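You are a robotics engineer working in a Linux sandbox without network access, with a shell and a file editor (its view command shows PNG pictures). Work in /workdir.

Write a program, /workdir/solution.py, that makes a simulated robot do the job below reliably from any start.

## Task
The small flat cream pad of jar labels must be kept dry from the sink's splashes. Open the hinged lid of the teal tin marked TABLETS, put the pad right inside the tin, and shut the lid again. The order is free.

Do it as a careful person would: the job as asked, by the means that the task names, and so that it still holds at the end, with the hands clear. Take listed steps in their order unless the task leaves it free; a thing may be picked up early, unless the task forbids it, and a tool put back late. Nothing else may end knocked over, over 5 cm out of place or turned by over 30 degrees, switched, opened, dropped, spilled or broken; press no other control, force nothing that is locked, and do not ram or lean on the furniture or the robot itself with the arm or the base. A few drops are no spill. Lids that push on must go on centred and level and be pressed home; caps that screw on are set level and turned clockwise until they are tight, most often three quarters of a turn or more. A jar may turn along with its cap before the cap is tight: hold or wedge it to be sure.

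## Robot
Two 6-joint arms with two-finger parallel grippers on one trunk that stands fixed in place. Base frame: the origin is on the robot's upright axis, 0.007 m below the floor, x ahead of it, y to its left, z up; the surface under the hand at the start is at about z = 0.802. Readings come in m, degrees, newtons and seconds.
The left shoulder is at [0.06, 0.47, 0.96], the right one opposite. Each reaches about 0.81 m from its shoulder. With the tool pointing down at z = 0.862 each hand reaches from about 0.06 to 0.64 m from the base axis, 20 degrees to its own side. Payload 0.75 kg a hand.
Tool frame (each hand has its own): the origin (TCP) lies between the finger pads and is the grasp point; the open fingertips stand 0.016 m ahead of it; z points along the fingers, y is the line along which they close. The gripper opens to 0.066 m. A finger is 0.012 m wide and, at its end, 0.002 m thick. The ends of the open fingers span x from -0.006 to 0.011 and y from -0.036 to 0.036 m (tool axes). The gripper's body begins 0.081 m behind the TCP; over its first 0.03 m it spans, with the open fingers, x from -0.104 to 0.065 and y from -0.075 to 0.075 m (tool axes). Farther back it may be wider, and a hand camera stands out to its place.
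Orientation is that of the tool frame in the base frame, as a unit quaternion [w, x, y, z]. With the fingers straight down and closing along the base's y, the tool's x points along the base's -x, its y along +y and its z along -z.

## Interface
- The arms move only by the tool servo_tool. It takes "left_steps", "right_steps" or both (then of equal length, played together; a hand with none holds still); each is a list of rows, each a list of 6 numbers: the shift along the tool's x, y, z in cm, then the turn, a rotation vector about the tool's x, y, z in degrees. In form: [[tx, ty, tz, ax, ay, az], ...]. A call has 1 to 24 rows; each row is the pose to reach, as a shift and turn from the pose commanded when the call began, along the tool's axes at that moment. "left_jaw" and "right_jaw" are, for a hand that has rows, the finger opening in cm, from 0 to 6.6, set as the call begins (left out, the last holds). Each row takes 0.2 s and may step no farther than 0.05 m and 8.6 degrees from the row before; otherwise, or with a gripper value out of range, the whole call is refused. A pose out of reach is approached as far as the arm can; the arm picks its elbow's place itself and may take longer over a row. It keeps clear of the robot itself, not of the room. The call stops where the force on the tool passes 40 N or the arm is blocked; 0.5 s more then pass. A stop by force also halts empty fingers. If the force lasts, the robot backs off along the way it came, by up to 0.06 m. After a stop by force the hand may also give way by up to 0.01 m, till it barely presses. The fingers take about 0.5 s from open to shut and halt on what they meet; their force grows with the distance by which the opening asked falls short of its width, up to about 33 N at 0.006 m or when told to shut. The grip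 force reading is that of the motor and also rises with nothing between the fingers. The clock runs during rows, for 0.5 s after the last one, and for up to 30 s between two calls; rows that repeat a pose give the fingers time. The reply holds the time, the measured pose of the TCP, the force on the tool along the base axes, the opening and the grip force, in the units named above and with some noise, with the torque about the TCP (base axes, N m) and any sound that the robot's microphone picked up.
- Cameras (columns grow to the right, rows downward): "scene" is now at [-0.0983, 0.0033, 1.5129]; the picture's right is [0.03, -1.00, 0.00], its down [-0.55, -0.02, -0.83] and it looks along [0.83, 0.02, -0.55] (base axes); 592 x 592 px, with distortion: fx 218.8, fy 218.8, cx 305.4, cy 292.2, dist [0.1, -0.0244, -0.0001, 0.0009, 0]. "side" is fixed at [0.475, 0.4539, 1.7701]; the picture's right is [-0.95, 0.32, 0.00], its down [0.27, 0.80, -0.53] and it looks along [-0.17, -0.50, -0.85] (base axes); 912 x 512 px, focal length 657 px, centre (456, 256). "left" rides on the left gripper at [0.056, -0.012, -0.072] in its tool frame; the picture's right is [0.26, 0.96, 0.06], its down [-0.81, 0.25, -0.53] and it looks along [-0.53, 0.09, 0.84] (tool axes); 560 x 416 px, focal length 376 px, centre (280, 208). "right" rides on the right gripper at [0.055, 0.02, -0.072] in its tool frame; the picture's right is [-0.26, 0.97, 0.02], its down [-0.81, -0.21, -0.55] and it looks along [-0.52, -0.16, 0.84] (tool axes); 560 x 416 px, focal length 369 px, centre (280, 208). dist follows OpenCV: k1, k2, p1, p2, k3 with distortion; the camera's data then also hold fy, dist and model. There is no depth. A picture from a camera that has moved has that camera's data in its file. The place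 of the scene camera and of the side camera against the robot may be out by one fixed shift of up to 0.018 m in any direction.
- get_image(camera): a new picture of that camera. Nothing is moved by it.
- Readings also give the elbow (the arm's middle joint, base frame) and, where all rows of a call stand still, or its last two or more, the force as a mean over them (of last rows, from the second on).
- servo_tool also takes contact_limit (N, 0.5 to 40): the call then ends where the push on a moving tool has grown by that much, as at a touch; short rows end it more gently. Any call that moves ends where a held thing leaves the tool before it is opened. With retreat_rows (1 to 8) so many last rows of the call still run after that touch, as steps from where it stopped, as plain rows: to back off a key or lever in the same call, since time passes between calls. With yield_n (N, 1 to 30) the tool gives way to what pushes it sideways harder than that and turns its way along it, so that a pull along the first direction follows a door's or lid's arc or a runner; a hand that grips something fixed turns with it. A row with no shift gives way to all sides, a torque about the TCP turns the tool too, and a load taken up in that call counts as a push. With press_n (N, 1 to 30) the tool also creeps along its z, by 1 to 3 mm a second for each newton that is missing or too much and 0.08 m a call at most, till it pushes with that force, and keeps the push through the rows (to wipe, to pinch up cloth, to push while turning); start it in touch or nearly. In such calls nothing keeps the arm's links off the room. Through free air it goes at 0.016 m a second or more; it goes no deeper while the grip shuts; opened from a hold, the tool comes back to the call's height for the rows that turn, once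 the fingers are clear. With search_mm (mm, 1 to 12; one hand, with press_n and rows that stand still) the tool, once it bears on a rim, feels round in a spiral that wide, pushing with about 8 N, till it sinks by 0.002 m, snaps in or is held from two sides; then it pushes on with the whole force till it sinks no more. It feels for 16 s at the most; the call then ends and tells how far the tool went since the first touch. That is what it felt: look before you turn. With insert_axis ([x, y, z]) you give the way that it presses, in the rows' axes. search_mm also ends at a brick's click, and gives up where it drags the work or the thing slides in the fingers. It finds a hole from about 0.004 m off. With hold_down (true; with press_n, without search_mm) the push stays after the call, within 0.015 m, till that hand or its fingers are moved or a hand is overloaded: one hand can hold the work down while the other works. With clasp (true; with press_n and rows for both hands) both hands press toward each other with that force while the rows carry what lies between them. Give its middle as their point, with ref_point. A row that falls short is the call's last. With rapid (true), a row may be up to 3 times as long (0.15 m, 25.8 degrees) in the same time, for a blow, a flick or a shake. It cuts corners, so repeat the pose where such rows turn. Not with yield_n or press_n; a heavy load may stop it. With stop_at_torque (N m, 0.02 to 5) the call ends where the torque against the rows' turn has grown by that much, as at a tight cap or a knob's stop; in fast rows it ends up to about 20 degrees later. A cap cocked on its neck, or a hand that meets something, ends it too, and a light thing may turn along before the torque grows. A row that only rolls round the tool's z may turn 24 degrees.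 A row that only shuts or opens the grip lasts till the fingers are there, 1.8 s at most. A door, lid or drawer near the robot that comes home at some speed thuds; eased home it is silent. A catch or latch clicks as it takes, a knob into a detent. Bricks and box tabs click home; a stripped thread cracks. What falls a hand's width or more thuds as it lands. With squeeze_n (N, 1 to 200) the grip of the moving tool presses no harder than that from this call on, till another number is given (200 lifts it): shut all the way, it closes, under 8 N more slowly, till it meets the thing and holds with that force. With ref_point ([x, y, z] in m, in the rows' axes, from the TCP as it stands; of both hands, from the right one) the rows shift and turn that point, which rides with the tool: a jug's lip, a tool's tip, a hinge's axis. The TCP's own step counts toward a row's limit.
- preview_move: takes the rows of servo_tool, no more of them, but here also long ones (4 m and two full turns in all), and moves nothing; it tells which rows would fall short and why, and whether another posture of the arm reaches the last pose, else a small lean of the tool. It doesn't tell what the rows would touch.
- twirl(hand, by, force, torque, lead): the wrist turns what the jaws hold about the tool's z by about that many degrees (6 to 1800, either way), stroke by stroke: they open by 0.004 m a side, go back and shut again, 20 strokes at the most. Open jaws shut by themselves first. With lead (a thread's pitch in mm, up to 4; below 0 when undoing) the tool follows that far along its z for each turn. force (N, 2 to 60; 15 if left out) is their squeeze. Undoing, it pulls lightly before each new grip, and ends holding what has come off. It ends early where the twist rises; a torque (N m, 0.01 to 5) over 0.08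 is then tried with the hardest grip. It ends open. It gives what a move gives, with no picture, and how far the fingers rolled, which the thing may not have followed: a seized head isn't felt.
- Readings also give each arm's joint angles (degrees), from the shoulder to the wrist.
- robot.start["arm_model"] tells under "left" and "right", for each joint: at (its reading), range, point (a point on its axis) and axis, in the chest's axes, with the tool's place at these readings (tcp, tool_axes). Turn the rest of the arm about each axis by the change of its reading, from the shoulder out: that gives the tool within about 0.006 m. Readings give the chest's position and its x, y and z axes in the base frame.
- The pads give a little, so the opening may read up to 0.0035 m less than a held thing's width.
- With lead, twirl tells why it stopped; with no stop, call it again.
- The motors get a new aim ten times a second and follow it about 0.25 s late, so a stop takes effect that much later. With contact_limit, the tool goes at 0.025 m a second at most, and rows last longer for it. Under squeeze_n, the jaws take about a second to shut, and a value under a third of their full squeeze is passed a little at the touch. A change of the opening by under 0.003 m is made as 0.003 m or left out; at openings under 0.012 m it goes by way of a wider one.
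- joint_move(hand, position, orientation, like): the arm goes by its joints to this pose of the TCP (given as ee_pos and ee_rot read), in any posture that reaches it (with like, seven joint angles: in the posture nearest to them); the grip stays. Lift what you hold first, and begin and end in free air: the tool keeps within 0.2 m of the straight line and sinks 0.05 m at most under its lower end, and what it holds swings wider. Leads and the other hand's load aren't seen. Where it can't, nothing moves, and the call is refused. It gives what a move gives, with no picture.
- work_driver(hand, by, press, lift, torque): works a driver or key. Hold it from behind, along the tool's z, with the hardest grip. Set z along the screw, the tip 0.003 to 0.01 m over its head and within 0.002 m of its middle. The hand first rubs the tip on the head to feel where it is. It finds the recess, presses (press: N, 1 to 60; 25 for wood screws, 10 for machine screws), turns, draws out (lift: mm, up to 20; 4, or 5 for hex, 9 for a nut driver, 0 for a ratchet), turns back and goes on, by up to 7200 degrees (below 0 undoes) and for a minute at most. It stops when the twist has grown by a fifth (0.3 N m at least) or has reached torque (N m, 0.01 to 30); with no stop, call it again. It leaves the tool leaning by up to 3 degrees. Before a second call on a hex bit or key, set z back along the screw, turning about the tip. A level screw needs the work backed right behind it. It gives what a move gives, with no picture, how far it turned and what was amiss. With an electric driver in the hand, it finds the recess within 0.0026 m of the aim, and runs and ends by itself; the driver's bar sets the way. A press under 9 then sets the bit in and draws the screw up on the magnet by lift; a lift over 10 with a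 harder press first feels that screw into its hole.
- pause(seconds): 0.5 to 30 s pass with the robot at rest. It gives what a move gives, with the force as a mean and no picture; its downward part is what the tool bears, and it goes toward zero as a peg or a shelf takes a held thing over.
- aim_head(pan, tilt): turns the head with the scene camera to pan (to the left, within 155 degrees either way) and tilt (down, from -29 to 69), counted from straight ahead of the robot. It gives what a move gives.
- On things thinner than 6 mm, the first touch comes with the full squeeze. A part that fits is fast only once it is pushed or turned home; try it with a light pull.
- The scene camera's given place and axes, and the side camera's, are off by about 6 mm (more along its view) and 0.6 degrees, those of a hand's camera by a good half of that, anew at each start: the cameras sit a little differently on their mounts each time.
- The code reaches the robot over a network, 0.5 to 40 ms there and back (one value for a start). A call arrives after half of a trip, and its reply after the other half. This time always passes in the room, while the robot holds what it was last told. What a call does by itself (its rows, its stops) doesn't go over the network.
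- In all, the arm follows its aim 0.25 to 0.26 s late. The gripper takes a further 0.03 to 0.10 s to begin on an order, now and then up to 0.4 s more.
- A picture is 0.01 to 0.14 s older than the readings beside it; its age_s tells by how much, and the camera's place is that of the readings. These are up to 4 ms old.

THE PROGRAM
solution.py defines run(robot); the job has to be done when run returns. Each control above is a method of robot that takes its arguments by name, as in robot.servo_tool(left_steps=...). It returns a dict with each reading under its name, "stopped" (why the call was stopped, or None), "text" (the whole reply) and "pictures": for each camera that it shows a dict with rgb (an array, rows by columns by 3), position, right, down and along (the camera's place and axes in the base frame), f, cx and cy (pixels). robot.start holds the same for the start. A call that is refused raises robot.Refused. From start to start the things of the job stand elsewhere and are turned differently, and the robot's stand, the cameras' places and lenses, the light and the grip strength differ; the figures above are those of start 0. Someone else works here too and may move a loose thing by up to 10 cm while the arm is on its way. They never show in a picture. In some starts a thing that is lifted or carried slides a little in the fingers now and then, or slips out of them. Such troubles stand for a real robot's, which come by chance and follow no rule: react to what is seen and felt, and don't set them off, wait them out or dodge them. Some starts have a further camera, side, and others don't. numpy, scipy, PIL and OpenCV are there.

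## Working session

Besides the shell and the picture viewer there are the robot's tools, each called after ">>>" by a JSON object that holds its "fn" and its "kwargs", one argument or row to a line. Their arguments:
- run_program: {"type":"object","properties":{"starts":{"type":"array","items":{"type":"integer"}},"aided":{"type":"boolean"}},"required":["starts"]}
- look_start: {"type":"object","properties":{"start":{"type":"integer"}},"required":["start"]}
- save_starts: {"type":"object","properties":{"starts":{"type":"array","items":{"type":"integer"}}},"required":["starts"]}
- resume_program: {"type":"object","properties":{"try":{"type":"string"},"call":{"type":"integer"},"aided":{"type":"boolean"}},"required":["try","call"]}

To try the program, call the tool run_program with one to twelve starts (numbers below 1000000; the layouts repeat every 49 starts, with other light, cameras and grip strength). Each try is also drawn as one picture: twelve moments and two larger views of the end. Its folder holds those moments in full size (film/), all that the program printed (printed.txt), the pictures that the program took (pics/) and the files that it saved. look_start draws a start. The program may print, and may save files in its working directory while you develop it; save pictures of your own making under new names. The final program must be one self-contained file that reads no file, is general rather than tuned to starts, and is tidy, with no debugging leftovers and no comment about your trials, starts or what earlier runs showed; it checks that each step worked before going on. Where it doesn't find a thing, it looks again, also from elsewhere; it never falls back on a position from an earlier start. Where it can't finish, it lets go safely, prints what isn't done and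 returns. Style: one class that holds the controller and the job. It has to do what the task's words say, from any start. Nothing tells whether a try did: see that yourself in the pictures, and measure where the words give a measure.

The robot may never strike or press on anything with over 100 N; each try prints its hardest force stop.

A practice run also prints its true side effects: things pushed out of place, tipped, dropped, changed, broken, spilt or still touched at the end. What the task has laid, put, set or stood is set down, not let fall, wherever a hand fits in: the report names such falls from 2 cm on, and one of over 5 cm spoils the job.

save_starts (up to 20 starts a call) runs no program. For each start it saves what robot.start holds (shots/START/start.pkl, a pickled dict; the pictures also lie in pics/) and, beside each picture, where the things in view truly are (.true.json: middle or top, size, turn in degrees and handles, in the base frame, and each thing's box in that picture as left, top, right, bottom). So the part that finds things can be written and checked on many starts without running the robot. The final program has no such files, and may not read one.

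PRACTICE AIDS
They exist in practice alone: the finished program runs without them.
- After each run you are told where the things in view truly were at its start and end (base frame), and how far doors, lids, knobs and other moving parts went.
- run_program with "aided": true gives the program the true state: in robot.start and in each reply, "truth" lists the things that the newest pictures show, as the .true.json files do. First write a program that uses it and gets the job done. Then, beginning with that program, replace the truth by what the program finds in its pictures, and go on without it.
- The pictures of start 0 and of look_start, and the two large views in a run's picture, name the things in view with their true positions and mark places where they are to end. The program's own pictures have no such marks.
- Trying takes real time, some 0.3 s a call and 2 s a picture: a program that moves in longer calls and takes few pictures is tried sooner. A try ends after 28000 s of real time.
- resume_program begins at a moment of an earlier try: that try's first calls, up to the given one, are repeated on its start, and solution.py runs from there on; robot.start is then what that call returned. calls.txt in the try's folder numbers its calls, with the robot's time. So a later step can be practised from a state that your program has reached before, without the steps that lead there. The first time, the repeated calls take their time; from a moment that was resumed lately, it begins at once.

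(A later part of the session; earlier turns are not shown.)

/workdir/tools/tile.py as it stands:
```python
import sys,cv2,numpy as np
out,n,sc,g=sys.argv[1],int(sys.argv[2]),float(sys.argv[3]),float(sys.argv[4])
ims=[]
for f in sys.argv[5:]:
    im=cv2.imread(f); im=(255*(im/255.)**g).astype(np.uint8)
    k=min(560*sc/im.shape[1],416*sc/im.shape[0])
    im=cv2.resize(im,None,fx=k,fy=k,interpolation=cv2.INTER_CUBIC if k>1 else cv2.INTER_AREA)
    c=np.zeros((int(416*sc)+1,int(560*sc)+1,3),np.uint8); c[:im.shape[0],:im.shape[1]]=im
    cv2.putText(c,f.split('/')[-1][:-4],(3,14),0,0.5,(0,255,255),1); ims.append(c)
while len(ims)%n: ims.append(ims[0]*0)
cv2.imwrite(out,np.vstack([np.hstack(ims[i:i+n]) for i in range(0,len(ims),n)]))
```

```bash
cd /workdir; head -16 runs/013_start2/printed.txt; head -15 runs/013_start13/printed.txt; ls runs/013_start2/pics runs/013_start13/pics | tr '\n' ' '; python3 tools/tile.py v/a.png 3 0.9 0.6 $(ls runs/013_start2/pics/*_left.png | tail -2) $(ls runs/013_start2/pics/*_right.png | tail -1)  $(ls runs/013_start13/pics/*_right.png | tail -2) $(ls runs/013_start13/pics/*_left.png | tail -1)
```

```text
0 fingers/left 0.72 mount [-1.1  4.  -0.4]
0 fingers/right 1.00 mount [ 1.9 -3.8 -4.2]
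truth [0.373 0.052] [-71.  -0.] 0.912
pinch [-52.0777  39.8145  58.2068 -10.6149  55.7389  22.8631] 0.022353781605761482
hold 0.01984475861265597 [ 0.0279 -0.031   0.9278 -2.2242] [ 40.3439  35.49    83.4538  63.1468  55.5832 129.8708]
q [ 35.  29.  82.  58.  64. 136.]
9 tin/right 0.56 at 0.373 0.052 -70 z0 0.912 lid -0.6 rel [ 18.5  -9.5 -14. ] dq [ 1.1  0.7  1.1 -2.4 -1.2 -1. ]
q [-50.  30.  58. -10.  65.  22.]
11 tin/left 0.98 at 0.373 0.052 -70 z0 0.912 lid 0.1 rel [-6.7  8.   8.5] dq [ 1.5 -0.1 -1.  -2.5  3.  -2.4]
13 tin/left 0.76 at 0.372 0.052 -70 z0 0.912 lid 0.0 rel [-1.2 -1.3 -0.3] dq [ 2.  -0.1 -0.8 -3.4  3.  -1.8]
16 tin/right 0.51 at 0.372 0.052 -70 z0 0.912 lid -0.1 rel [-0.9  1.  -0.4] dq [ 1.4  0.6  0.4 -3.5 -1.  -0.1]
err [ 1.9 -2.3  5.1]
jaw 0.0312 20.6
25 pinched tin [0.374, 0.052, 0.937] 20.0 0 lid -0.0 F [-8.5, 13.2, 0.4] 
STOP 26 stopped in row 4 (right hand): the force on the tool passed its limit at 40 N (the readings are from after the stop); the commanded pose is now the measured one
  tool [-3.6  0.3  4.9] hold [ 1. -4.  2.] [-10.7  -3.2   1.4] 28 touch tin [0.374, 0.052, 0.937] 20.0 0 lid -0.0 F [10.9, -16.5, 8.6] 
0 fingers/left 0.61 mount [ 1.3 -0.3 -0.6]
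0 fingers/right 0.94 mount [-4.1  3.  -0.5]
truth [ 0.416 -0.04 ] [82. -0.] 0.907
pinch [ 48.6392  49.4448  42.6145  16.5587  64.9387 -37.349 ] 0.0466526421860709
hold 0.019568950371375276 [0.0309 0.0862 0.9663 2.1427] [ -39.7136   32.9951   89.5069  -71.9269   43.9755 -134.2497]
q [ -35.   24.   90.  -64.   51. -142.]
9 tin/left 0.86 at 0.416 -0.040 83 z0 0.907 lid 0.8 rel [-2.3 -4.4  5.7] dq [ 0.9 -0.2 -0.1 -1.4  1.5 -2. ]
q [ 46.  41.  42.  17.  74. -38.]
11 tin/right 0.34 at 0.416 -0.040 83 z0 0.907 lid 0.7 rel [ 4.  -4.1 -0.4] dq [-0.2 -0.  -0.   0.6 -0.6  3.1]
13 tin/right 0.98 at 0.416 -0.040 83 z0 0.907 lid 0.7 rel [ 7.3 -5.4  3.3] dq [-0.2 -0.3 -0.4  1.  -0.3  3.1]
17 tin/left 0.78 at 0.416 -0.040 83 z0 0.907 lid 0.4 rel [-0.5 -0.1 -0.3] dq [ 0.7 -0.3 -0.3 -0.9  1.2 -2.9]
err [-0.8  1.   4.9]
jaw 0.031 22.1
26 pinched tin [0.418, -0.039, 0.932] 172.0 0 lid -0.0 F [-14.1, -15.0, 0.3] 
  tool [-2.3 -0.4  4.4] hold [-13. -11.   2.] [-2.9  3.  -1.3] 29 touch tin [0.418, -0.039, 0.932] 173.0 0 lid -0.0 F [-15.8, -19.9, -0.4] 
runs/013_start13/pics: 000_left.json 000_left.png 000_right.json 000_right.png 000_scene.json 000_scene.png 000_side.json 000_side.png 005_scene.json 005_scene.png 011_left.json 011_left.png 014_right.json 014_right.png 016_right.json 016_right.png 021_left.json 021_left.png 030_right.json 030_right.png 031_scene.json 031_scene.png 034_scene.json 034_scene.png 037_scene.json 037_scene.png 040_scene.json 040_scene.png 043_scene.json 043_scene.png 045_scene.json 045_scene.png 047_scene.json 047_scene.png 049_scene.json 049_scene.png 051_scene.json 051_scene.png 053_scene.json 053_scene.png 055_scene.json 055_scene.png 057_scene.json 057_scene.png 059_scene.json 059_scene.png 061_scene.json 061_scene.png 063_scene.json 063_scene.png 065_scene.json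 065_scene.png 067_scene.json 067_scene.png 068_right.json 068_right.png 069_left.json 069_left.png 080_scene.json 080_scene.png  runs/013_start2/pics: 000_left.json 000_left.png 000_right.json 000_right.png 000_scene.json 000_scene.png 000_side.json 000_side.png 005_scene.json 005_scene.png 011_right.json 011_right.png 014_left.json 014_left.png 016_left.json 016_left.png 019_right.json 019_right.png 029_left.json 029_left.png 030_scene.json 030_scene.png 033_scene.json 033_scene.png 036_scene.json 036_scene.png 039_scene.json 039_scene.png 042_scene.json 042_scene.png 044_scene.json 044_scene.png 046_scene.json 046_scene.png 048_scene.json 048_scene.png 050_scene.json 050_scene.png 052_scene.json 052_scene.png 054_scene.json 054_scene.png 056_scene.json 056_scene.png 058_scene.json 058_scene.png 060_scene.json 060_scene.png 062_scene.json 062_scene.png 064_scene.json 064_scene.png 066_scene.json 066_scene.png 067_left.json 067_left.png 068_right.json 068_right.png 079_scene.json 079_scene.png 
```

View /workdir/v/a.png

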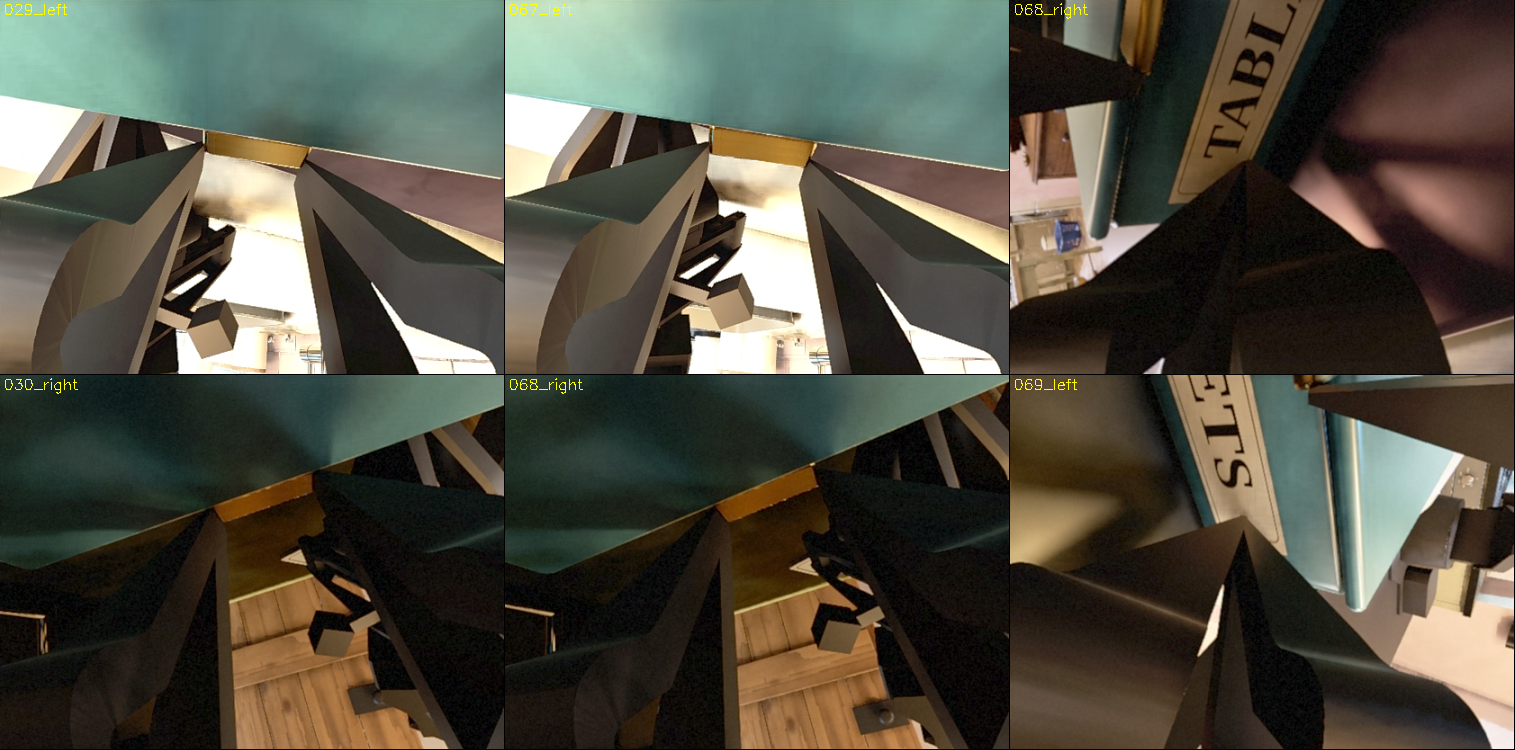

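```bash
cd /workdir && cat src/a_head.py src/b_arm.py
```

```text
"""Open the TABLETS tin, lay the pad of jar labels in it and shut the lid.

Lengths are in metres and angles in radians. Frames are 4 x 4 matrices in the
base frame; the helpers work on whole arrays of them.
"""
import cv2
import numpy as np
from scipy.spatial.transform import Rotation

DEG = np.pi / 180
HANDS = ("left", "right")
SIDE = {"left": 1, "right": -1}

UPPER_ARM, FOREARM, HAND_LENGTH, ARM_CRANK = 0.30594, 0.3, 0.1998, 11.31 * DEG
JOINT_LOW = np.array([-100, -60, 36, -168, 15, -168]) * DEG
JOINT_HIGH = np.array([100, 78, 160, 168, 122, 168]) * DEG
JOINT_DRIFT = np.array([0.6, 0.7, 0.8, 1.2, 1.2, 1.5]) * DEG
JAW_OPEN, FINGERTIP = 0.066, 0.016

TIN_DEPTH, TIN_WIDTH, TIN_HEIGHT = 0.110, 0.150, 0.050
HINGE = (-0.057, 0.0, 0.051)
LID_EDGE, TAB_END, TAB_WIDTH, LID_THICKNESS = 0.113, 0.126, 0.030, 0.005
PAD_SIZE = np.array([0.080, 0.055, 0.006])

# Places in the vector of estimates: joint offsets, camera mounts, the counter's
# height, the tin (x, y, yaw), its lid's angle, the pad and the fryer (x, y, yaw).
OFFSETS = {"left": slice(0, 6), "right": slice(6, 12)}
MOUNT = {"left": slice(12, 18), "right": slice(18, 24), "scene": slice(24, 30)}
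COUNTER, LID = 30, 31
PLACE = {"tin": slice(32, 35), "pad": slice(35, 38), "fryer": slice(38, 41)}
UNKNOWNS = 41


def turn(axis, angle):
    """Frames turned about the x, y or z axis (0, 1, 2)."""
    angle = np.asarray(angle, float)
    i, j = (axis + 1) % 3, (axis + 2) % 3
    frame = np.tile(np.eye(4), angle.shape + (1, 1))
    frame[..., i, i] = frame[..., j, j] = np.cos(angle)
    frame[..., j, i], frame[..., i, j] = np.sin(angle), -np.sin(angle)
    return frame


def shift(x=0.0, y=0.0, z=0.0):
    """Frames shifted by x, y and z."""
    offset = np.stack(np.broadcast_arrays(x, y, z), -1)
    frame = np.tile(np.eye(4), offset.shape[:-1] + (1, 1))
    frame[..., :3, 3] = offset
    return frame


def carry(frame, points):
    """Points given in a frame, in that frame's parent."""
    return points @ np.swapaxes(frame[..., :3, :3], -1, -2) + frame[..., None, :3, 3]


def distance(a, b):
    """The shift and the angle between frames."""
    trace = (a[..., :3, :3] * b[..., :3, :3]).sum((-1, -2))
    return (np.linalg.norm(a[..., :3, 3] - b[..., :3, 3], axis=-1),
            np.arccos(np.clip((trace - 1) / 2, -1, 1)))


def pointing(heading, tilt, roll=0.0):
    """A tool that points down, tilted towards a heading and rolled about itself."""
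    return turn(2, heading) @ turn(1, np.pi - tilt) @ turn(2, roll)


def shoulder(hand):
    return np.array([0.06, 0.47 * SIDE[hand], 0.96])


def forearm(hand, q):
    """The frame at the wrist, with z along the forearm."""
    return (shift(*shoulder(hand)) @ turn(2, q[..., 0]) @ turn(1, q[..., 1])
            @ shift(z=UPPER_ARM) @ turn(1, q[..., 2]) @ shift(z=FOREARM))


def forward(hand, q):
    """The tool's frame at these joint angles."""
    return (forearm(hand, q) @ turn(2, q[..., 3]) @ turn(1, q[..., 4])
            @ turn(2, q[..., 5]) @ shift(z=HAND_LENGTH))


def inverse(hand, tool):
    """The joint angles for a tool frame; out of reach, the elbow comes out straight."""
    x, y, z = np.moveaxis(tool[..., :3, 3] - tool[..., :3, 2] * HAND_LENGTH - shoulder(hand), -1, 0)
    cosine = (x * x + y * y + z * z - UPPER_ARM ** 2 - FOREARM ** 2) / (2 * UPPER_ARM * FOREARM)
    elbow = np.arccos(np.clip(cosine, -1, 1))
    lean = (np.arctan2(np.hypot(x, y), z)
            - np.arctan2(FOREARM * np.sin(elbow), UPPER_ARM + FOREARM * np.cos(elbow)))
    waist = np.arctan2(y, x)
    m = turn(1, -lean - elbow) @ turn(2, -waist) @ tool
    return np.stack([waist, lean, elbow, np.arctan2(m[..., 1, 2], m[..., 0, 2]),
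                     np.arccos(np.clip(m[..., 2, 2], -1, 1)),
                     np.arctan2(m[..., 2, 1], -m[..., 2, 0])], -1)


def subdivide(hand, path, step, angle):
    """A joint path with rows added, so that the tool's steps keep within the limits."""
    rows = [path[0]]
    for a, b in zip(path, path[1:]):
        fine = forward(hand, np.linspace(a, b, 13))
        moved, turned = distance(fine[:-1], fine[1:])
        count = 12 * max(moved.max() / step, turned.max() / angle, np.abs(b - a).max() / 18 / angle)
        rows.extend(np.linspace(a, b, int(count) + 2)[1:])
    return np.array(rows)


def slab(x0, x1, y, levels, radius=0.0):
    """The corners of a rounded block; levels are pairs of a height and an inset."""
    angle = np.linspace(0, np.pi / 2, 4 if radius > 0.003 else 2)
    return np.array([[cx + sx * (radius - inset) * np.cos(a),
                      sy * (y - radius + (radius - inset) * np.sin(a)), z]
                     for z, inset in levels for cx, sx in ((x0 + radius, -1), (x1 - radius, 1))
                     for sy in (-1, 1) for a in (angle if radius else [0])])


BODY_CORNERS = slab(-TIN_DEPTH / 2, TIN_DEPTH / 2, TIN_WIDTH / 2,
                    [(0, 0.002), (0.002, 0), (TIN_HEIGHT, 0)], 0.007)
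LID_CORNERS = slab(0.001, LID_EDGE, TIN_WIDTH / 2 + 0.001,
                   [(-0.0005, 0.0015), (0.001, 0), (0.0038, 0), (0.0053, 0.0015)], 0.002)
TAB_CORNERS = slab(LID_EDGE - 0.001, TAB_END, TAB_WIDTH / 2, [(0.001, 0), (LID_THICKNESS, 0)])
PAD_CORNERS = slab(-PAD_SIZE[0] / 2, PAD_SIZE[0] / 2, PAD_SIZE[1] / 2, [(0, 0), (PAD_SIZE[2], 0)])
# A finger's cross-sections at its tip, in its middle and at its root; y counts from its pad.
FINGER = np.array([[[-1.6, 0.4, 16], [-1.5, 1.0, 16], [8.4, 2.0, 16], [8.4, 0.5, 16]],
                   [[-14.5, 3.9, -20], [-12, 17, -20], [15.5, 17.8, -20], [18.5, 2.7, -20]],
                   [[-31, 6, -66], [-28, 29, -66], [28, 29, -66], [31, 6, -66]]]) / 1000


def fingers(jaw, sections=3):
    """The corners of both fingers in the tool's frame."""
    corners = FINGER[:sections].reshape(-1, 3) + [0, jaw / 2, 0]
    return [corners, corners * [1, -1, 1]]


def grid(xs, ys, zs, radius):
    """Balls (x, y, z, radius) on a grid given in millimetres."""
    return np.array([[x, y, z, radius] for x in xs for y in ys for z in zs]) / 1000


def finger_balls():
    """Points all over one finger, closer together towards its tip."""
    heights = np.array([16, 13, 10, 6, 2, -3, -9, -16, -24, -33, -43, -54, -66]) / 1000
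    corners = np.array([[[np.interp(z, FINGER[::-1, 0, 2], FINGER[::-1, corner, axis])
                          for axis in range(3)] for corner in range(4)] for z in heights])
    middles = (corners + np.roll(corners, 1, 1))[:, 1::2] / 2
    points = np.concatenate([corners, middles], 1).reshape(-1, 3)
    return np.c_[points, 0.06 * (0.006 - points[:, 2]).clip(0)]


FINGER_BALLS = finger_balls()
HAND_BALLS = np.vstack([
    grid((-17, 5, 27), (-67, -45, -22, 0, 22, 45, 67), (-89, -112), 11),
    grid((-96, -76, -56, -38), (-14, 14), (-94, -114, -134), 11),
    grid((-60, -30), (0,), (-150,), 22),
    grid((54,), (-14, 20), (-78, -96), 17),
    grid((0,), (0,), (-135, -165, -200), 40)])
FOREARM_BALLS = grid((0,), (0,), range(-40, -301, -40), 36)


def arm_balls(hand, q, jaw):
    """The centres and radii of balls that cover the fingers, the hand and the forearm."""
    finger = FINGER_BALLS + [0, jaw / 2, 0, 0]
    balls = np.vstack([finger, finger * [1, -1, 1, 1], HAND_BALLS])
    return (np.concatenate([carry(forward(hand, q), balls[:, :3]),
                            carry(forearm(hand, q), FOREARM_BALLS[:, :3])], -2),
            np.r_[balls[:, 3], FOREARM_BALLS[:, 3]])


def block(frame, low, high):
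    """A box with these bounds in a frame, as its own frame and half its size."""
    low, high = np.array(low), np.array(high)
    return frame @ shift(*(low + high) / 2), (high - low) / 2


def gap(points, box):
    """The distance of points from a box, negative inside it."""
    frame, half = box
    outside = np.abs((points - frame[..., None, :3, 3]) @ frame[..., :3, :3]) - half
    x, y, z = np.moveaxis(outside, -1, 0)
    deepest = np.maximum(np.maximum(x, y), z)
    return np.sqrt(x.clip(0) ** 2 + y.clip(0) ** 2 + z.clip(0) ** 2) + np.minimum(deepest, 0)


def ease(q):
    """How far joint angles are within their limits."""
    return np.minimum(q - JOINT_LOW, JOINT_HIGH - q).min(-1)


def sample(image, pixels):
    """An image's values at fractional pixels; NaN outside it."""
    grid = pixels.reshape(len(pixels), -1, 2).astype(np.float32)
    values = cv2.remap(image, grid, None, cv2.INTER_LINEAR, borderValue=(np.nan,) * 4)
    return values.reshape(pixels.shape[:-1] + image.shape[2:])


class Trouble(Exception):
    """A step didn't work."""


class LabelsIntoTin:
    """The arms' controller, the estimate of the scene and the job."""

    def __init__(self, robot):
        self.robot = robot
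        self.reading = robot.start
        self.random = np.random.default_rng(0)
        self.known = set()
        self.held = None

        self.x = np.zeros(UNKNOWNS)
        spread = np.full(UNKNOWNS, 0.01)
        for hand in HANDS:
            spread[OFFSETS[hand]] = np.array([1.2, 1.2, 1.5, 2, 2, 3.5]) * DEG
            spread[MOUNT[hand]] = [0.004] * 3 + [0.35 * DEG] * 3
        spread[MOUNT["scene"]] = [0.008] * 3 + [0.6 * DEG] * 3
        self.x[COUNTER] = 0.91
        self.P = np.diag(spread ** 2)

        self.bracket = {hand: np.linalg.inv(self.read_tool(hand))
                        @ self.camera_frame(robot.start["pictures"][hand]) for hand in HANDS}
        self.lead = {hand: np.zeros(6) for hand in HANDS}
        self.friction = {hand: np.ones(6) for hand in HANDS}
        self.friction_doubt = {hand: np.tile(np.diag([DEG ** 2, 0.1]), (6, 1, 1)) for hand in HANDS}
        self.command = {hand: self.read_joints(hand) - self.dead_band(self.read_joints(hand))[0]
                        for hand in HANDS}

    # ---------------------------------------------------------------- arms

    def read_tool(self, hand):
        """The tool's frame as the motors read it."""
        angles = np.delete(self.reading[f"{hand}_joint angles"], 2) * DEG
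        angles[[0, 3, 5]] *= -SIDE[hand]
        tool = forward(hand, angles + [0, ARM_CRANK, -ARM_CRANK, 0, 0, 0])
        tool[:3, 3] = self.reading[f"{hand}_ee_pos"]
        return tool

    def read_joints(self, hand):
        return inverse(hand, self.read_tool(hand))

    def joints(self, hand):
        """Where the joints truly are, as far as the cameras have shown."""
        return self.read_joints(hand) + self.x[OFFSETS[hand]]

    def tool(self, hand):
        return forward(hand, self.joints(hand))

    def jaw(self, hand):
        return self.reading[f"{hand}_gripper_width"]

    @staticmethod
    def dead_band(q):
        """How far each joint sags off its command, and half the play that friction leaves it."""
        reach = UPPER_ARM * np.sin(q[1]) + FOREARM * np.sin(q[1] + q[2])
        return (np.array([0, 4.8 * (reach - 0.22), 0, 0, 0, 0]) * DEG,
                np.array([0.15, 0.2 + 2.1 * reach, 0.45, 0.3, 0.12, 0.12]) * DEG)

    def learn_friction(self, hand, travel):
        """Correct each joint's believed command and friction by where a free move ended."""
        q = self.read_joints(hand)
        sag, play = self.dead_band(q)
        lag = play * self.lead[hand]
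        surprise = q - (self.command[hand] + sag - self.friction[hand] * lag)
        change = np.zeros((6, 2))
        for j, doubt in enumerate(self.friction_doubt[hand]):
            doubt[0, 0] += DEG ** 2 * (0.002 + min(travel, 0.5))
            slope = np.array([1, -lag[j]])
            noise = 0.07 * DEG + 2 * play[j] * (abs(self.lead[hand][j]) < 1)
            gain = doubt @ slope / (slope @ doubt @ slope + noise ** 2)
            change[j] = gain * surprise[j]
            doubt -= np.outer(gain, slope @ doubt)
        self.command[hand] = self.command[hand] + change[:, 0]
        self.friction[hand] = np.clip(self.friction[hand] + change[:, 1], 0.3, 2)

    def lose_command(self, hand):
        """After the robot has changed its command by itself, take the measured pose for it."""
        self.command[hand] = self.read_joints(hand)
        self.lead[hand] = np.zeros(6)
        self.friction_doubt[hand][:, 0, 0] += DEG ** 2

    def drive(self, hand, goals, step=0.035, free=True, **options):
        """Move through true joint angles, leading friction. False if the move was stopped."""
        start = self.joints(hand)
        path = subdivide(hand, [start, *goals], step, min(6 * DEG, 250 * DEG * step))
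        path -= self.x[OFFSETS[hand]]
        commands = [self.command[hand]]
        for before, q in zip(path, path[1:]):
            self.lead[hand] = np.clip(self.lead[hand] + (q - before) / (0.04 * DEG), -1, 1)
            sag, play = self.dead_band(q)
            commands.append(q - sag + self.friction[hand] * play * self.lead[hand])
        done = self.send(hand, subdivide(hand, commands, 0.048, 8.3 * DEG)[1:], **options)

        moved, turned = distance(forward(hand, start), self.tool(hand))
        travel = moved + 0.2 * turned
        self.loosen(OFFSETS[hand], JOINT_DRIFT * np.sqrt(min(travel + 0.01, 0.5)))
        if done and free:
            self.learn_friction(hand, travel)
        return done

    def send(self, hand, commands, jaw=None, **options):
        """Play joint commands as rows of servo_tool."""
        if jaw is not None:
            options[f"{hand}_jaw"] = round(100 * jaw, 2)
        for first in range(0, len(commands), 24):
            chunk = commands[first:first + 24]
            steps = np.linalg.inv(forward(hand, self.command[hand])) @ forward(hand, chunk)
            rows = np.c_[100 * steps[:, :3, 3],
                         Rotation.from_matrix(steps[:, :3, :3]).as_rotvec(degrees=True)]
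            self.reading = self.robot.servo_tool(**{f"{hand}_steps": rows.tolist()}, **options)
            self.command[hand] = chunk[-1]
            if self.reading["stopped"]:
                self.lose_command(hand)
                return False
        return True

    def grip(self, hand, jaw, rows=3, **options):
        """Set the fingers' opening with the arm at rest."""
        self.send(hand, np.tile(self.command[hand], (rows, 1)), jaw=jaw, **options)

    def line(self, hand, goal, step=0.01, **options):
        """Move the tool straight to a frame."""
        start = self.tool(hand)
        count = int(distance(start, goal)[0] / 0.02) + 1
        ends = inverse(hand, np.array([start, goal]))
        tools = forward(hand, np.linspace(*ends, count + 1)[1:])
        tools[:, :3, 3] = np.linspace(start[:3, 3], goal[:3, 3], count + 1)[1:]
        return self.drive(hand, inverse(hand, tools), step, **options)

    def settle(self, hand, goal, tolerance=0.001):
        """Correct the tool's pose until it is on the goal; gives the distance left."""
        for _ in range(4):
            moved, turned = distance(self.tool(hand), goal)
            if moved < tolerance and turned < 10 * tolerance or not self.line(hand, goal):
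                break
        return distance(self.tool(hand), goal)[0]
```

```bash
cd /workdir && cat src/c_vision.py src/d_plan.py
```

```text
    # ---------------------------------------------------------------- seeing

    @staticmethod
    def camera_frame(picture):
        frame = np.eye(4)
        frame[:3] = np.transpose([picture[key] for key in ("right", "down", "along", "position")])
        return frame

    def take(self, camera):
        """A new picture, with the state of the hand that took it."""
        view = dict(self.robot.get_image(camera=camera)["pictures"][camera], camera=camera)
        if camera in HANDS:
            view.update(joints=self.read_joints(camera), jaw=self.jaw(camera))
        return view

    def view_tool(self, view, x):
        return forward(view["camera"], view["joints"] + x[OFFSETS[view["camera"]]])

    def eye(self, view, x):
        """The true frame of the camera."""
        camera = view["camera"]
        error = shift(*x[MOUNT[camera]][:3])
        error[:3, :3] = Rotation.from_rotvec(x[MOUNT[camera]][3:]).as_matrix()
        if camera in HANDS:
            return self.view_tool(view, x) @ self.bracket[camera] @ error
        return self.camera_frame(view) @ error

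    def project(self, view, x, points):
        """The pixels of points, and their depths."""
        local = carry(np.linalg.inv(self.eye(view, x)), points)
        depth = np.maximum(local[:, 2:], 0.005)
        plane = local[:, :2] / depth
        if view.get("dist") is not None:
            k1, k2 = view["dist"][:2]
            r2 = np.minimum((plane ** 2).sum(1, keepdims=True), 3)
            plane = plane * (1 + k1 * r2 + k2 * r2 ** 2)
        focal = [view["f"], view.get("fy") or view["f"]]
        return plane * focal + [view["cx"], view["cy"]], depth[:, 0]

    def frame(self, thing, x=None):
        """The frame of a thing that stands on the counter."""
        x = self.x if x is None else x
        px, py, yaw = x[PLACE[thing]]
        return shift(px, py, x[COUNTER]) @ turn(2, yaw)

    def lid_frame(self, angle, x=None):
        return self.frame("tin", x) @ shift(*HINGE) @ turn(1, -np.asarray(angle))

    def parts(self, thing, view, x):
        """The corners of each convex part of a thing."""
        if thing == "fingers":
            return [carry(self.view_tool(view, x), part) for part in fingers(view["jaw"], 2)]
        if thing == "pad":
            return [carry(self.frame("pad", x), PAD_CORNERS)]
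        lid = self.lid_frame(x[LID], x)
        return [carry(self.frame("tin", x), BODY_CORNERS), carry(lid, LID_CORNERS),
                carry(lid, TAB_CORNERS)]

    def hidden(self, thing, view):
        """The pixels where something else stands before the thing."""
        mask = np.zeros(view["rgb"].shape[:2], np.uint8)
        covers = []
        if view["camera"] in HANDS and thing != "fingers":
            covers += [carry(self.view_tool(view, self.x), part) for part in fingers(view["jaw"])]
        for corners in covers:
            pixels = self.project(view, self.x, corners)[0].clip(-4000, 4000)
            cv2.fillConvexPoly(mask, cv2.convexHull(pixels.astype(np.int32)), 1)
        return cv2.dilate(mask, np.ones((11, 11))) > 0

    @staticmethod
    def likeness(thing, rgb):
        """An image that steps down by about one where the thing ends."""
        red, green, blue = np.moveaxis(cv2.GaussianBlur(rgb.astype(np.float32), (0, 0), 0.7), -1, 0)
        if thing == "tin":
            cyan = 0.6 * green + 0.4 * blue
            return np.clip((cyan - red) / (cyan + red + 25), -0.04, 0.2) / 0.1
        if thing == "pad":
            return np.log(red + green + 60) / 0.5
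        return -np.log(red + green + blue + 30) / 0.5

    def outline(self, thing, view, x):
        """Points on the thing's outline: weights of its corners, pixels and outward normals."""
        parts = self.parts(thing, view, x)
        pixels, depth = self.project(view, x, np.vstack(parts))
        first = np.cumsum([0] + [len(part) for part in parts])
        hulls = [a + cv2.convexHull(pixels[a:b].astype(np.float32), returnPoints=False).ravel()
                 for a, b in zip(first, first[1:])]
        spacing = 4 if view["camera"] in HANDS else 1.5
        weights, points, normals = [np.zeros((0, len(pixels)))], [np.zeros((0, 2))], [np.zeros((0, 2))]
        for hull in hulls[:2]:
            for a, b in zip(hull, np.roll(hull, -1)):
                edge = pixels[b] - pixels[a]
                count = int(min(np.hypot(*edge) / spacing, 80))
                root = thing == "fingers" and min(a % 8, b % 8) >= 4
                if count < 1 or root or min(depth[a], depth[b]) < 0.01:
                    continue
                along = (np.arange(count) + 0.5) / count
                point = pixels[a] + along[:, None] * edge
                normal = np.array([edge[1], -edge[0]]) / np.hypot(*edge)
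                keep = np.ones(count, bool)
                for other in hulls:
                    if other is not hull:
                        polygon = pixels[other].astype(np.float32)
                        keep &= [cv2.pointPolygonTest(polygon, tuple(p), True) < -0.3 * spacing
                                 for p in point + 0.5 * spacing * normal]
                weight = np.zeros((count, len(pixels)))
                weight[:, b] = along * depth[a] / (along * depth[a] + (1 - along) * depth[b])
                weight[:, a] = 1 - weight[:, b]
                weights.append(weight[keep])
                points.append(point[keep])
                normals.append(np.tile(normal, (keep.sum(), 1)))
        return np.vstack(weights), np.vstack(points), np.vstack(normals)

    def slopes(self, thing, view, x, weights):
        """How the outline's pixels move with each unknown."""
        def pixels(state):
            return self.project(view, state, weights @ np.vstack(self.parts(thing, view, state)))[0]

        camera = view["camera"]
        used = np.r_[MOUNT[camera], OFFSETS.get(camera, slice(0, 0)), COUNTER, LID,
                     PLACE.get(thing, slice(0, 0))]
        slopes, points = np.zeros((len(weights), 2, UNKNOWNS)), pixels(x)
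        for i in used:
            slopes[:, :, i] = (pixels(x + 1e-5 * np.eye(UNKNOWNS)[i]) - points) / 1e-5
        return slopes

    def coarse_match(self, likeness, points, normals, slopes, doubt):
        """The likely change of the unknowns that lays the outline best on the picture."""
        values, vectors = np.linalg.eigh(doubt)
        root = vectors * np.sqrt(values.clip(0))
        _, sizes, modes = np.linalg.svd((slopes @ root).reshape(-1, UNKNOWNS), full_matrices=False)
        basis = root @ modes[:7].T
        motion = slopes @ basis
        blur = np.clip(sizes[0] / np.sqrt(len(points)) / 4, 0.8, 9)
        best = np.zeros((1, basis.shape[1]))
        for spread in (1.4, 0.5, 0.25, 0.12):
            smooth = cv2.GaussianBlur(likeness, (0, 0), blur / 2)
            trials = best[self.random.integers(len(best), size=2000)]
            trials[20:] += spread * self.random.normal(size=trials[20:].shape)
            moved = points + np.einsum("nak,tk->tna", motion, trials)
            steps = sample(smooth, moved - blur * normals) - sample(smooth, moved + blur * normals)
            score = np.nan_to_num(steps).clip(-1, 1).mean(1) - 0.002 * (trials ** 2).sum(1)
            best = trials[np.argsort(-score)[:6]]
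            blur = max(0.8, 0.6 * blur)
        return basis @ best[0]

    @staticmethod
    def edges(colour, likeness, points, normals, reach):
        """The way along each normal to the thing's edge, and how clear that edge is."""
        way = np.arange(-reach - 3, reach + 3.1, 0.5)
        across = normals[:, None, None, ::-1] * [1, -1] * np.array([[-1], [0], [1]])
        grid = points[:, None, None] + way[:, None, None] * normals[:, None, None] + across
        colours, likes = sample(colour, grid).mean(2), sample(likeness, grid).mean(2)
        contrast = np.nan_to_num(np.linalg.norm(colours[:, 8:-4] - colours[:, 4:-8], axis=-1))
        score = contrast * np.nan_to_num(likes[:, :-12] - likes[:, 12:]).clip(0, 1)
        rows, peak = np.arange(len(points)), score[:, 1:-1].argmax(1) + 1
        a, b, c = (contrast[rows, peak + k] for k in (-1, 0, 1))
        fraction = np.clip(0.5 * (a - c) / np.minimum(a - 2 * b + c, -1e-6), -1, 1)
        strength = score[rows, peak]
        return way[6:-6][peak] + 0.5 * fraction, np.minimum(strength / 20, 1) * (strength > 3)

    def match(self, thing, view, prior, doubt):
        """Fit the thing's outline to a picture: the share that fits, the estimate and its doubt."""
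        likeness = self.likeness(thing, view["rgb"])
        likeness[self.hidden(thing, view)] = np.nan
        colour = view["rgb"].astype(np.float32)
        if thing == "fingers":
            colour = 16 * np.sqrt(colour + 4)
        x, information = prior.copy(), np.linalg.inv(doubt)
        fine = view["camera"] in HANDS
        for reach in (0, 8, 5, 3, 3) if fine else (0, 2, 2, 1.5):
            weights, points, normals = self.outline(thing, view, x)
            seen = np.isfinite(sample(likeness, points)) if len(points) else np.zeros(0, bool)
            if seen.sum() < 16:
                return 0.0, prior, doubt
            weights, points, normals = weights[seen], points[seen], normals[seen]
            slopes = self.slopes(thing, view, x, weights)
            if not reach:
                few = slice(None, None, len(points) // 80 + 1)
                x += self.coarse_match(likeness, points[few], normals[few], slopes[few], doubt)
                continue
            gaps, clarity = self.edges(colour, likeness, points, normals, reach)
            slope = np.einsum("na,nak->nk", normals, slopes)
            scale, change = max(0.75, reach / 4), np.zeros(UNKNOWNS)
            for _ in range(5):
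                miss = (gaps - slope @ change) / scale
                weight = 0.15 * clarity / (1 + miss ** 2) / scale ** 2
                total = information + slope.T @ (weight[:, None] * slope)
                change = np.linalg.solve(total, slope.T @ (weight * gaps) - information @ (x - prior))
            x += change
        self.dbg = (thing, view, x, points, points + gaps[:, None] * normals, miss, clarity)  # DEV
        return np.mean((np.abs(miss) < 1.6) & (clarity > 0)), x, np.linalg.inv(total)

    def observe(self, thing, view, needed=0.6):
        """Take over the fit of a thing if enough of its outline is there."""
        share, x, doubt = self.match(thing, view, self.x, self.P)
        self.note('observe', thing, view["camera"], share, x)  # DEV
        if share >= needed:
            self.x, self.P = x, doubt
        return share >= needed

    def forget(self, index, spread):
        """Drop what is known of some unknowns beyond the given spread."""
        index = np.r_[index]
        self.P[index] = self.P[:, index] = 0
        self.P[index, index] = np.square(spread)

    def loosen(self, index, spread):
        """Allow for a change of some unknowns."""
        index = np.r_[index]
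        self.P[index, index] += np.square(spread)

    # ---------------------------------------------------------------- planning

    def room(self):
        """The counter, the fryer with its two handles, and the space left to the tap."""
        fryer, floor = self.frame("fryer"), shift(z=self.x[COUNTER])
        return [block(floor, (-1, -2, -1), (2, 2, 0)),
                block(floor, (0.62, -1, 0), (1, -0.36, 0.5)),
                block(fryer, (-0.022, -0.185, 0), (0.28, 0.185, 0.305)),
                block(fryer, (-0.087, -0.101, 0.04), (0, -0.074, 0.14)),
                block(fryer, (-0.087, 0.074, 0.04), (0, 0.101, 0.14))]

    def tin_body(self):
        half = np.array([TIN_DEPTH, TIN_WIDTH]) / 2
        return block(self.frame("tin"), (*-half, 0), (*half, TIN_HEIGHT))

    def tin_lid(self, angle):
        """The lid and its tab at an angle."""
        lid, half = self.lid_frame(angle), TIN_WIDTH / 2 + 0.001
        return [block(lid, (0, -half, -0.0005), (LID_EDGE, half, LID_THICKNESS)),
                block(lid, (LID_EDGE, -TAB_WIDTH / 2, 0.001), (TAB_END, TAB_WIDTH / 2, LID_THICKNESS))]

    @staticmethod
    def clearance(balls, boxes):
        centres, radii = balls
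        return np.min([(gap(centres, box) - radii).min(-1) for box in boxes], 0)

    def best(self, rate, low, high, count=1500):
        """Search a range of parameters for the best rated ones."""
        low, high = np.array(low, float), np.array(high, float)
        trials = self.random.uniform(low, high, (count, len(low)))
        for spread in (0.15, 0.08, 0.05, 0.03, 0.015, None):
            scores = rate(trials)
            order = np.argsort(-scores)[:12]
            if spread is None:
                return scores[order[0]], trials[order[0]]
            children = np.repeat(trials[order], 20, 0)
            children += spread * (high - low) * self.random.normal(size=children.shape)
            trials = np.vstack([trials[order], children.clip(low, high)])
```

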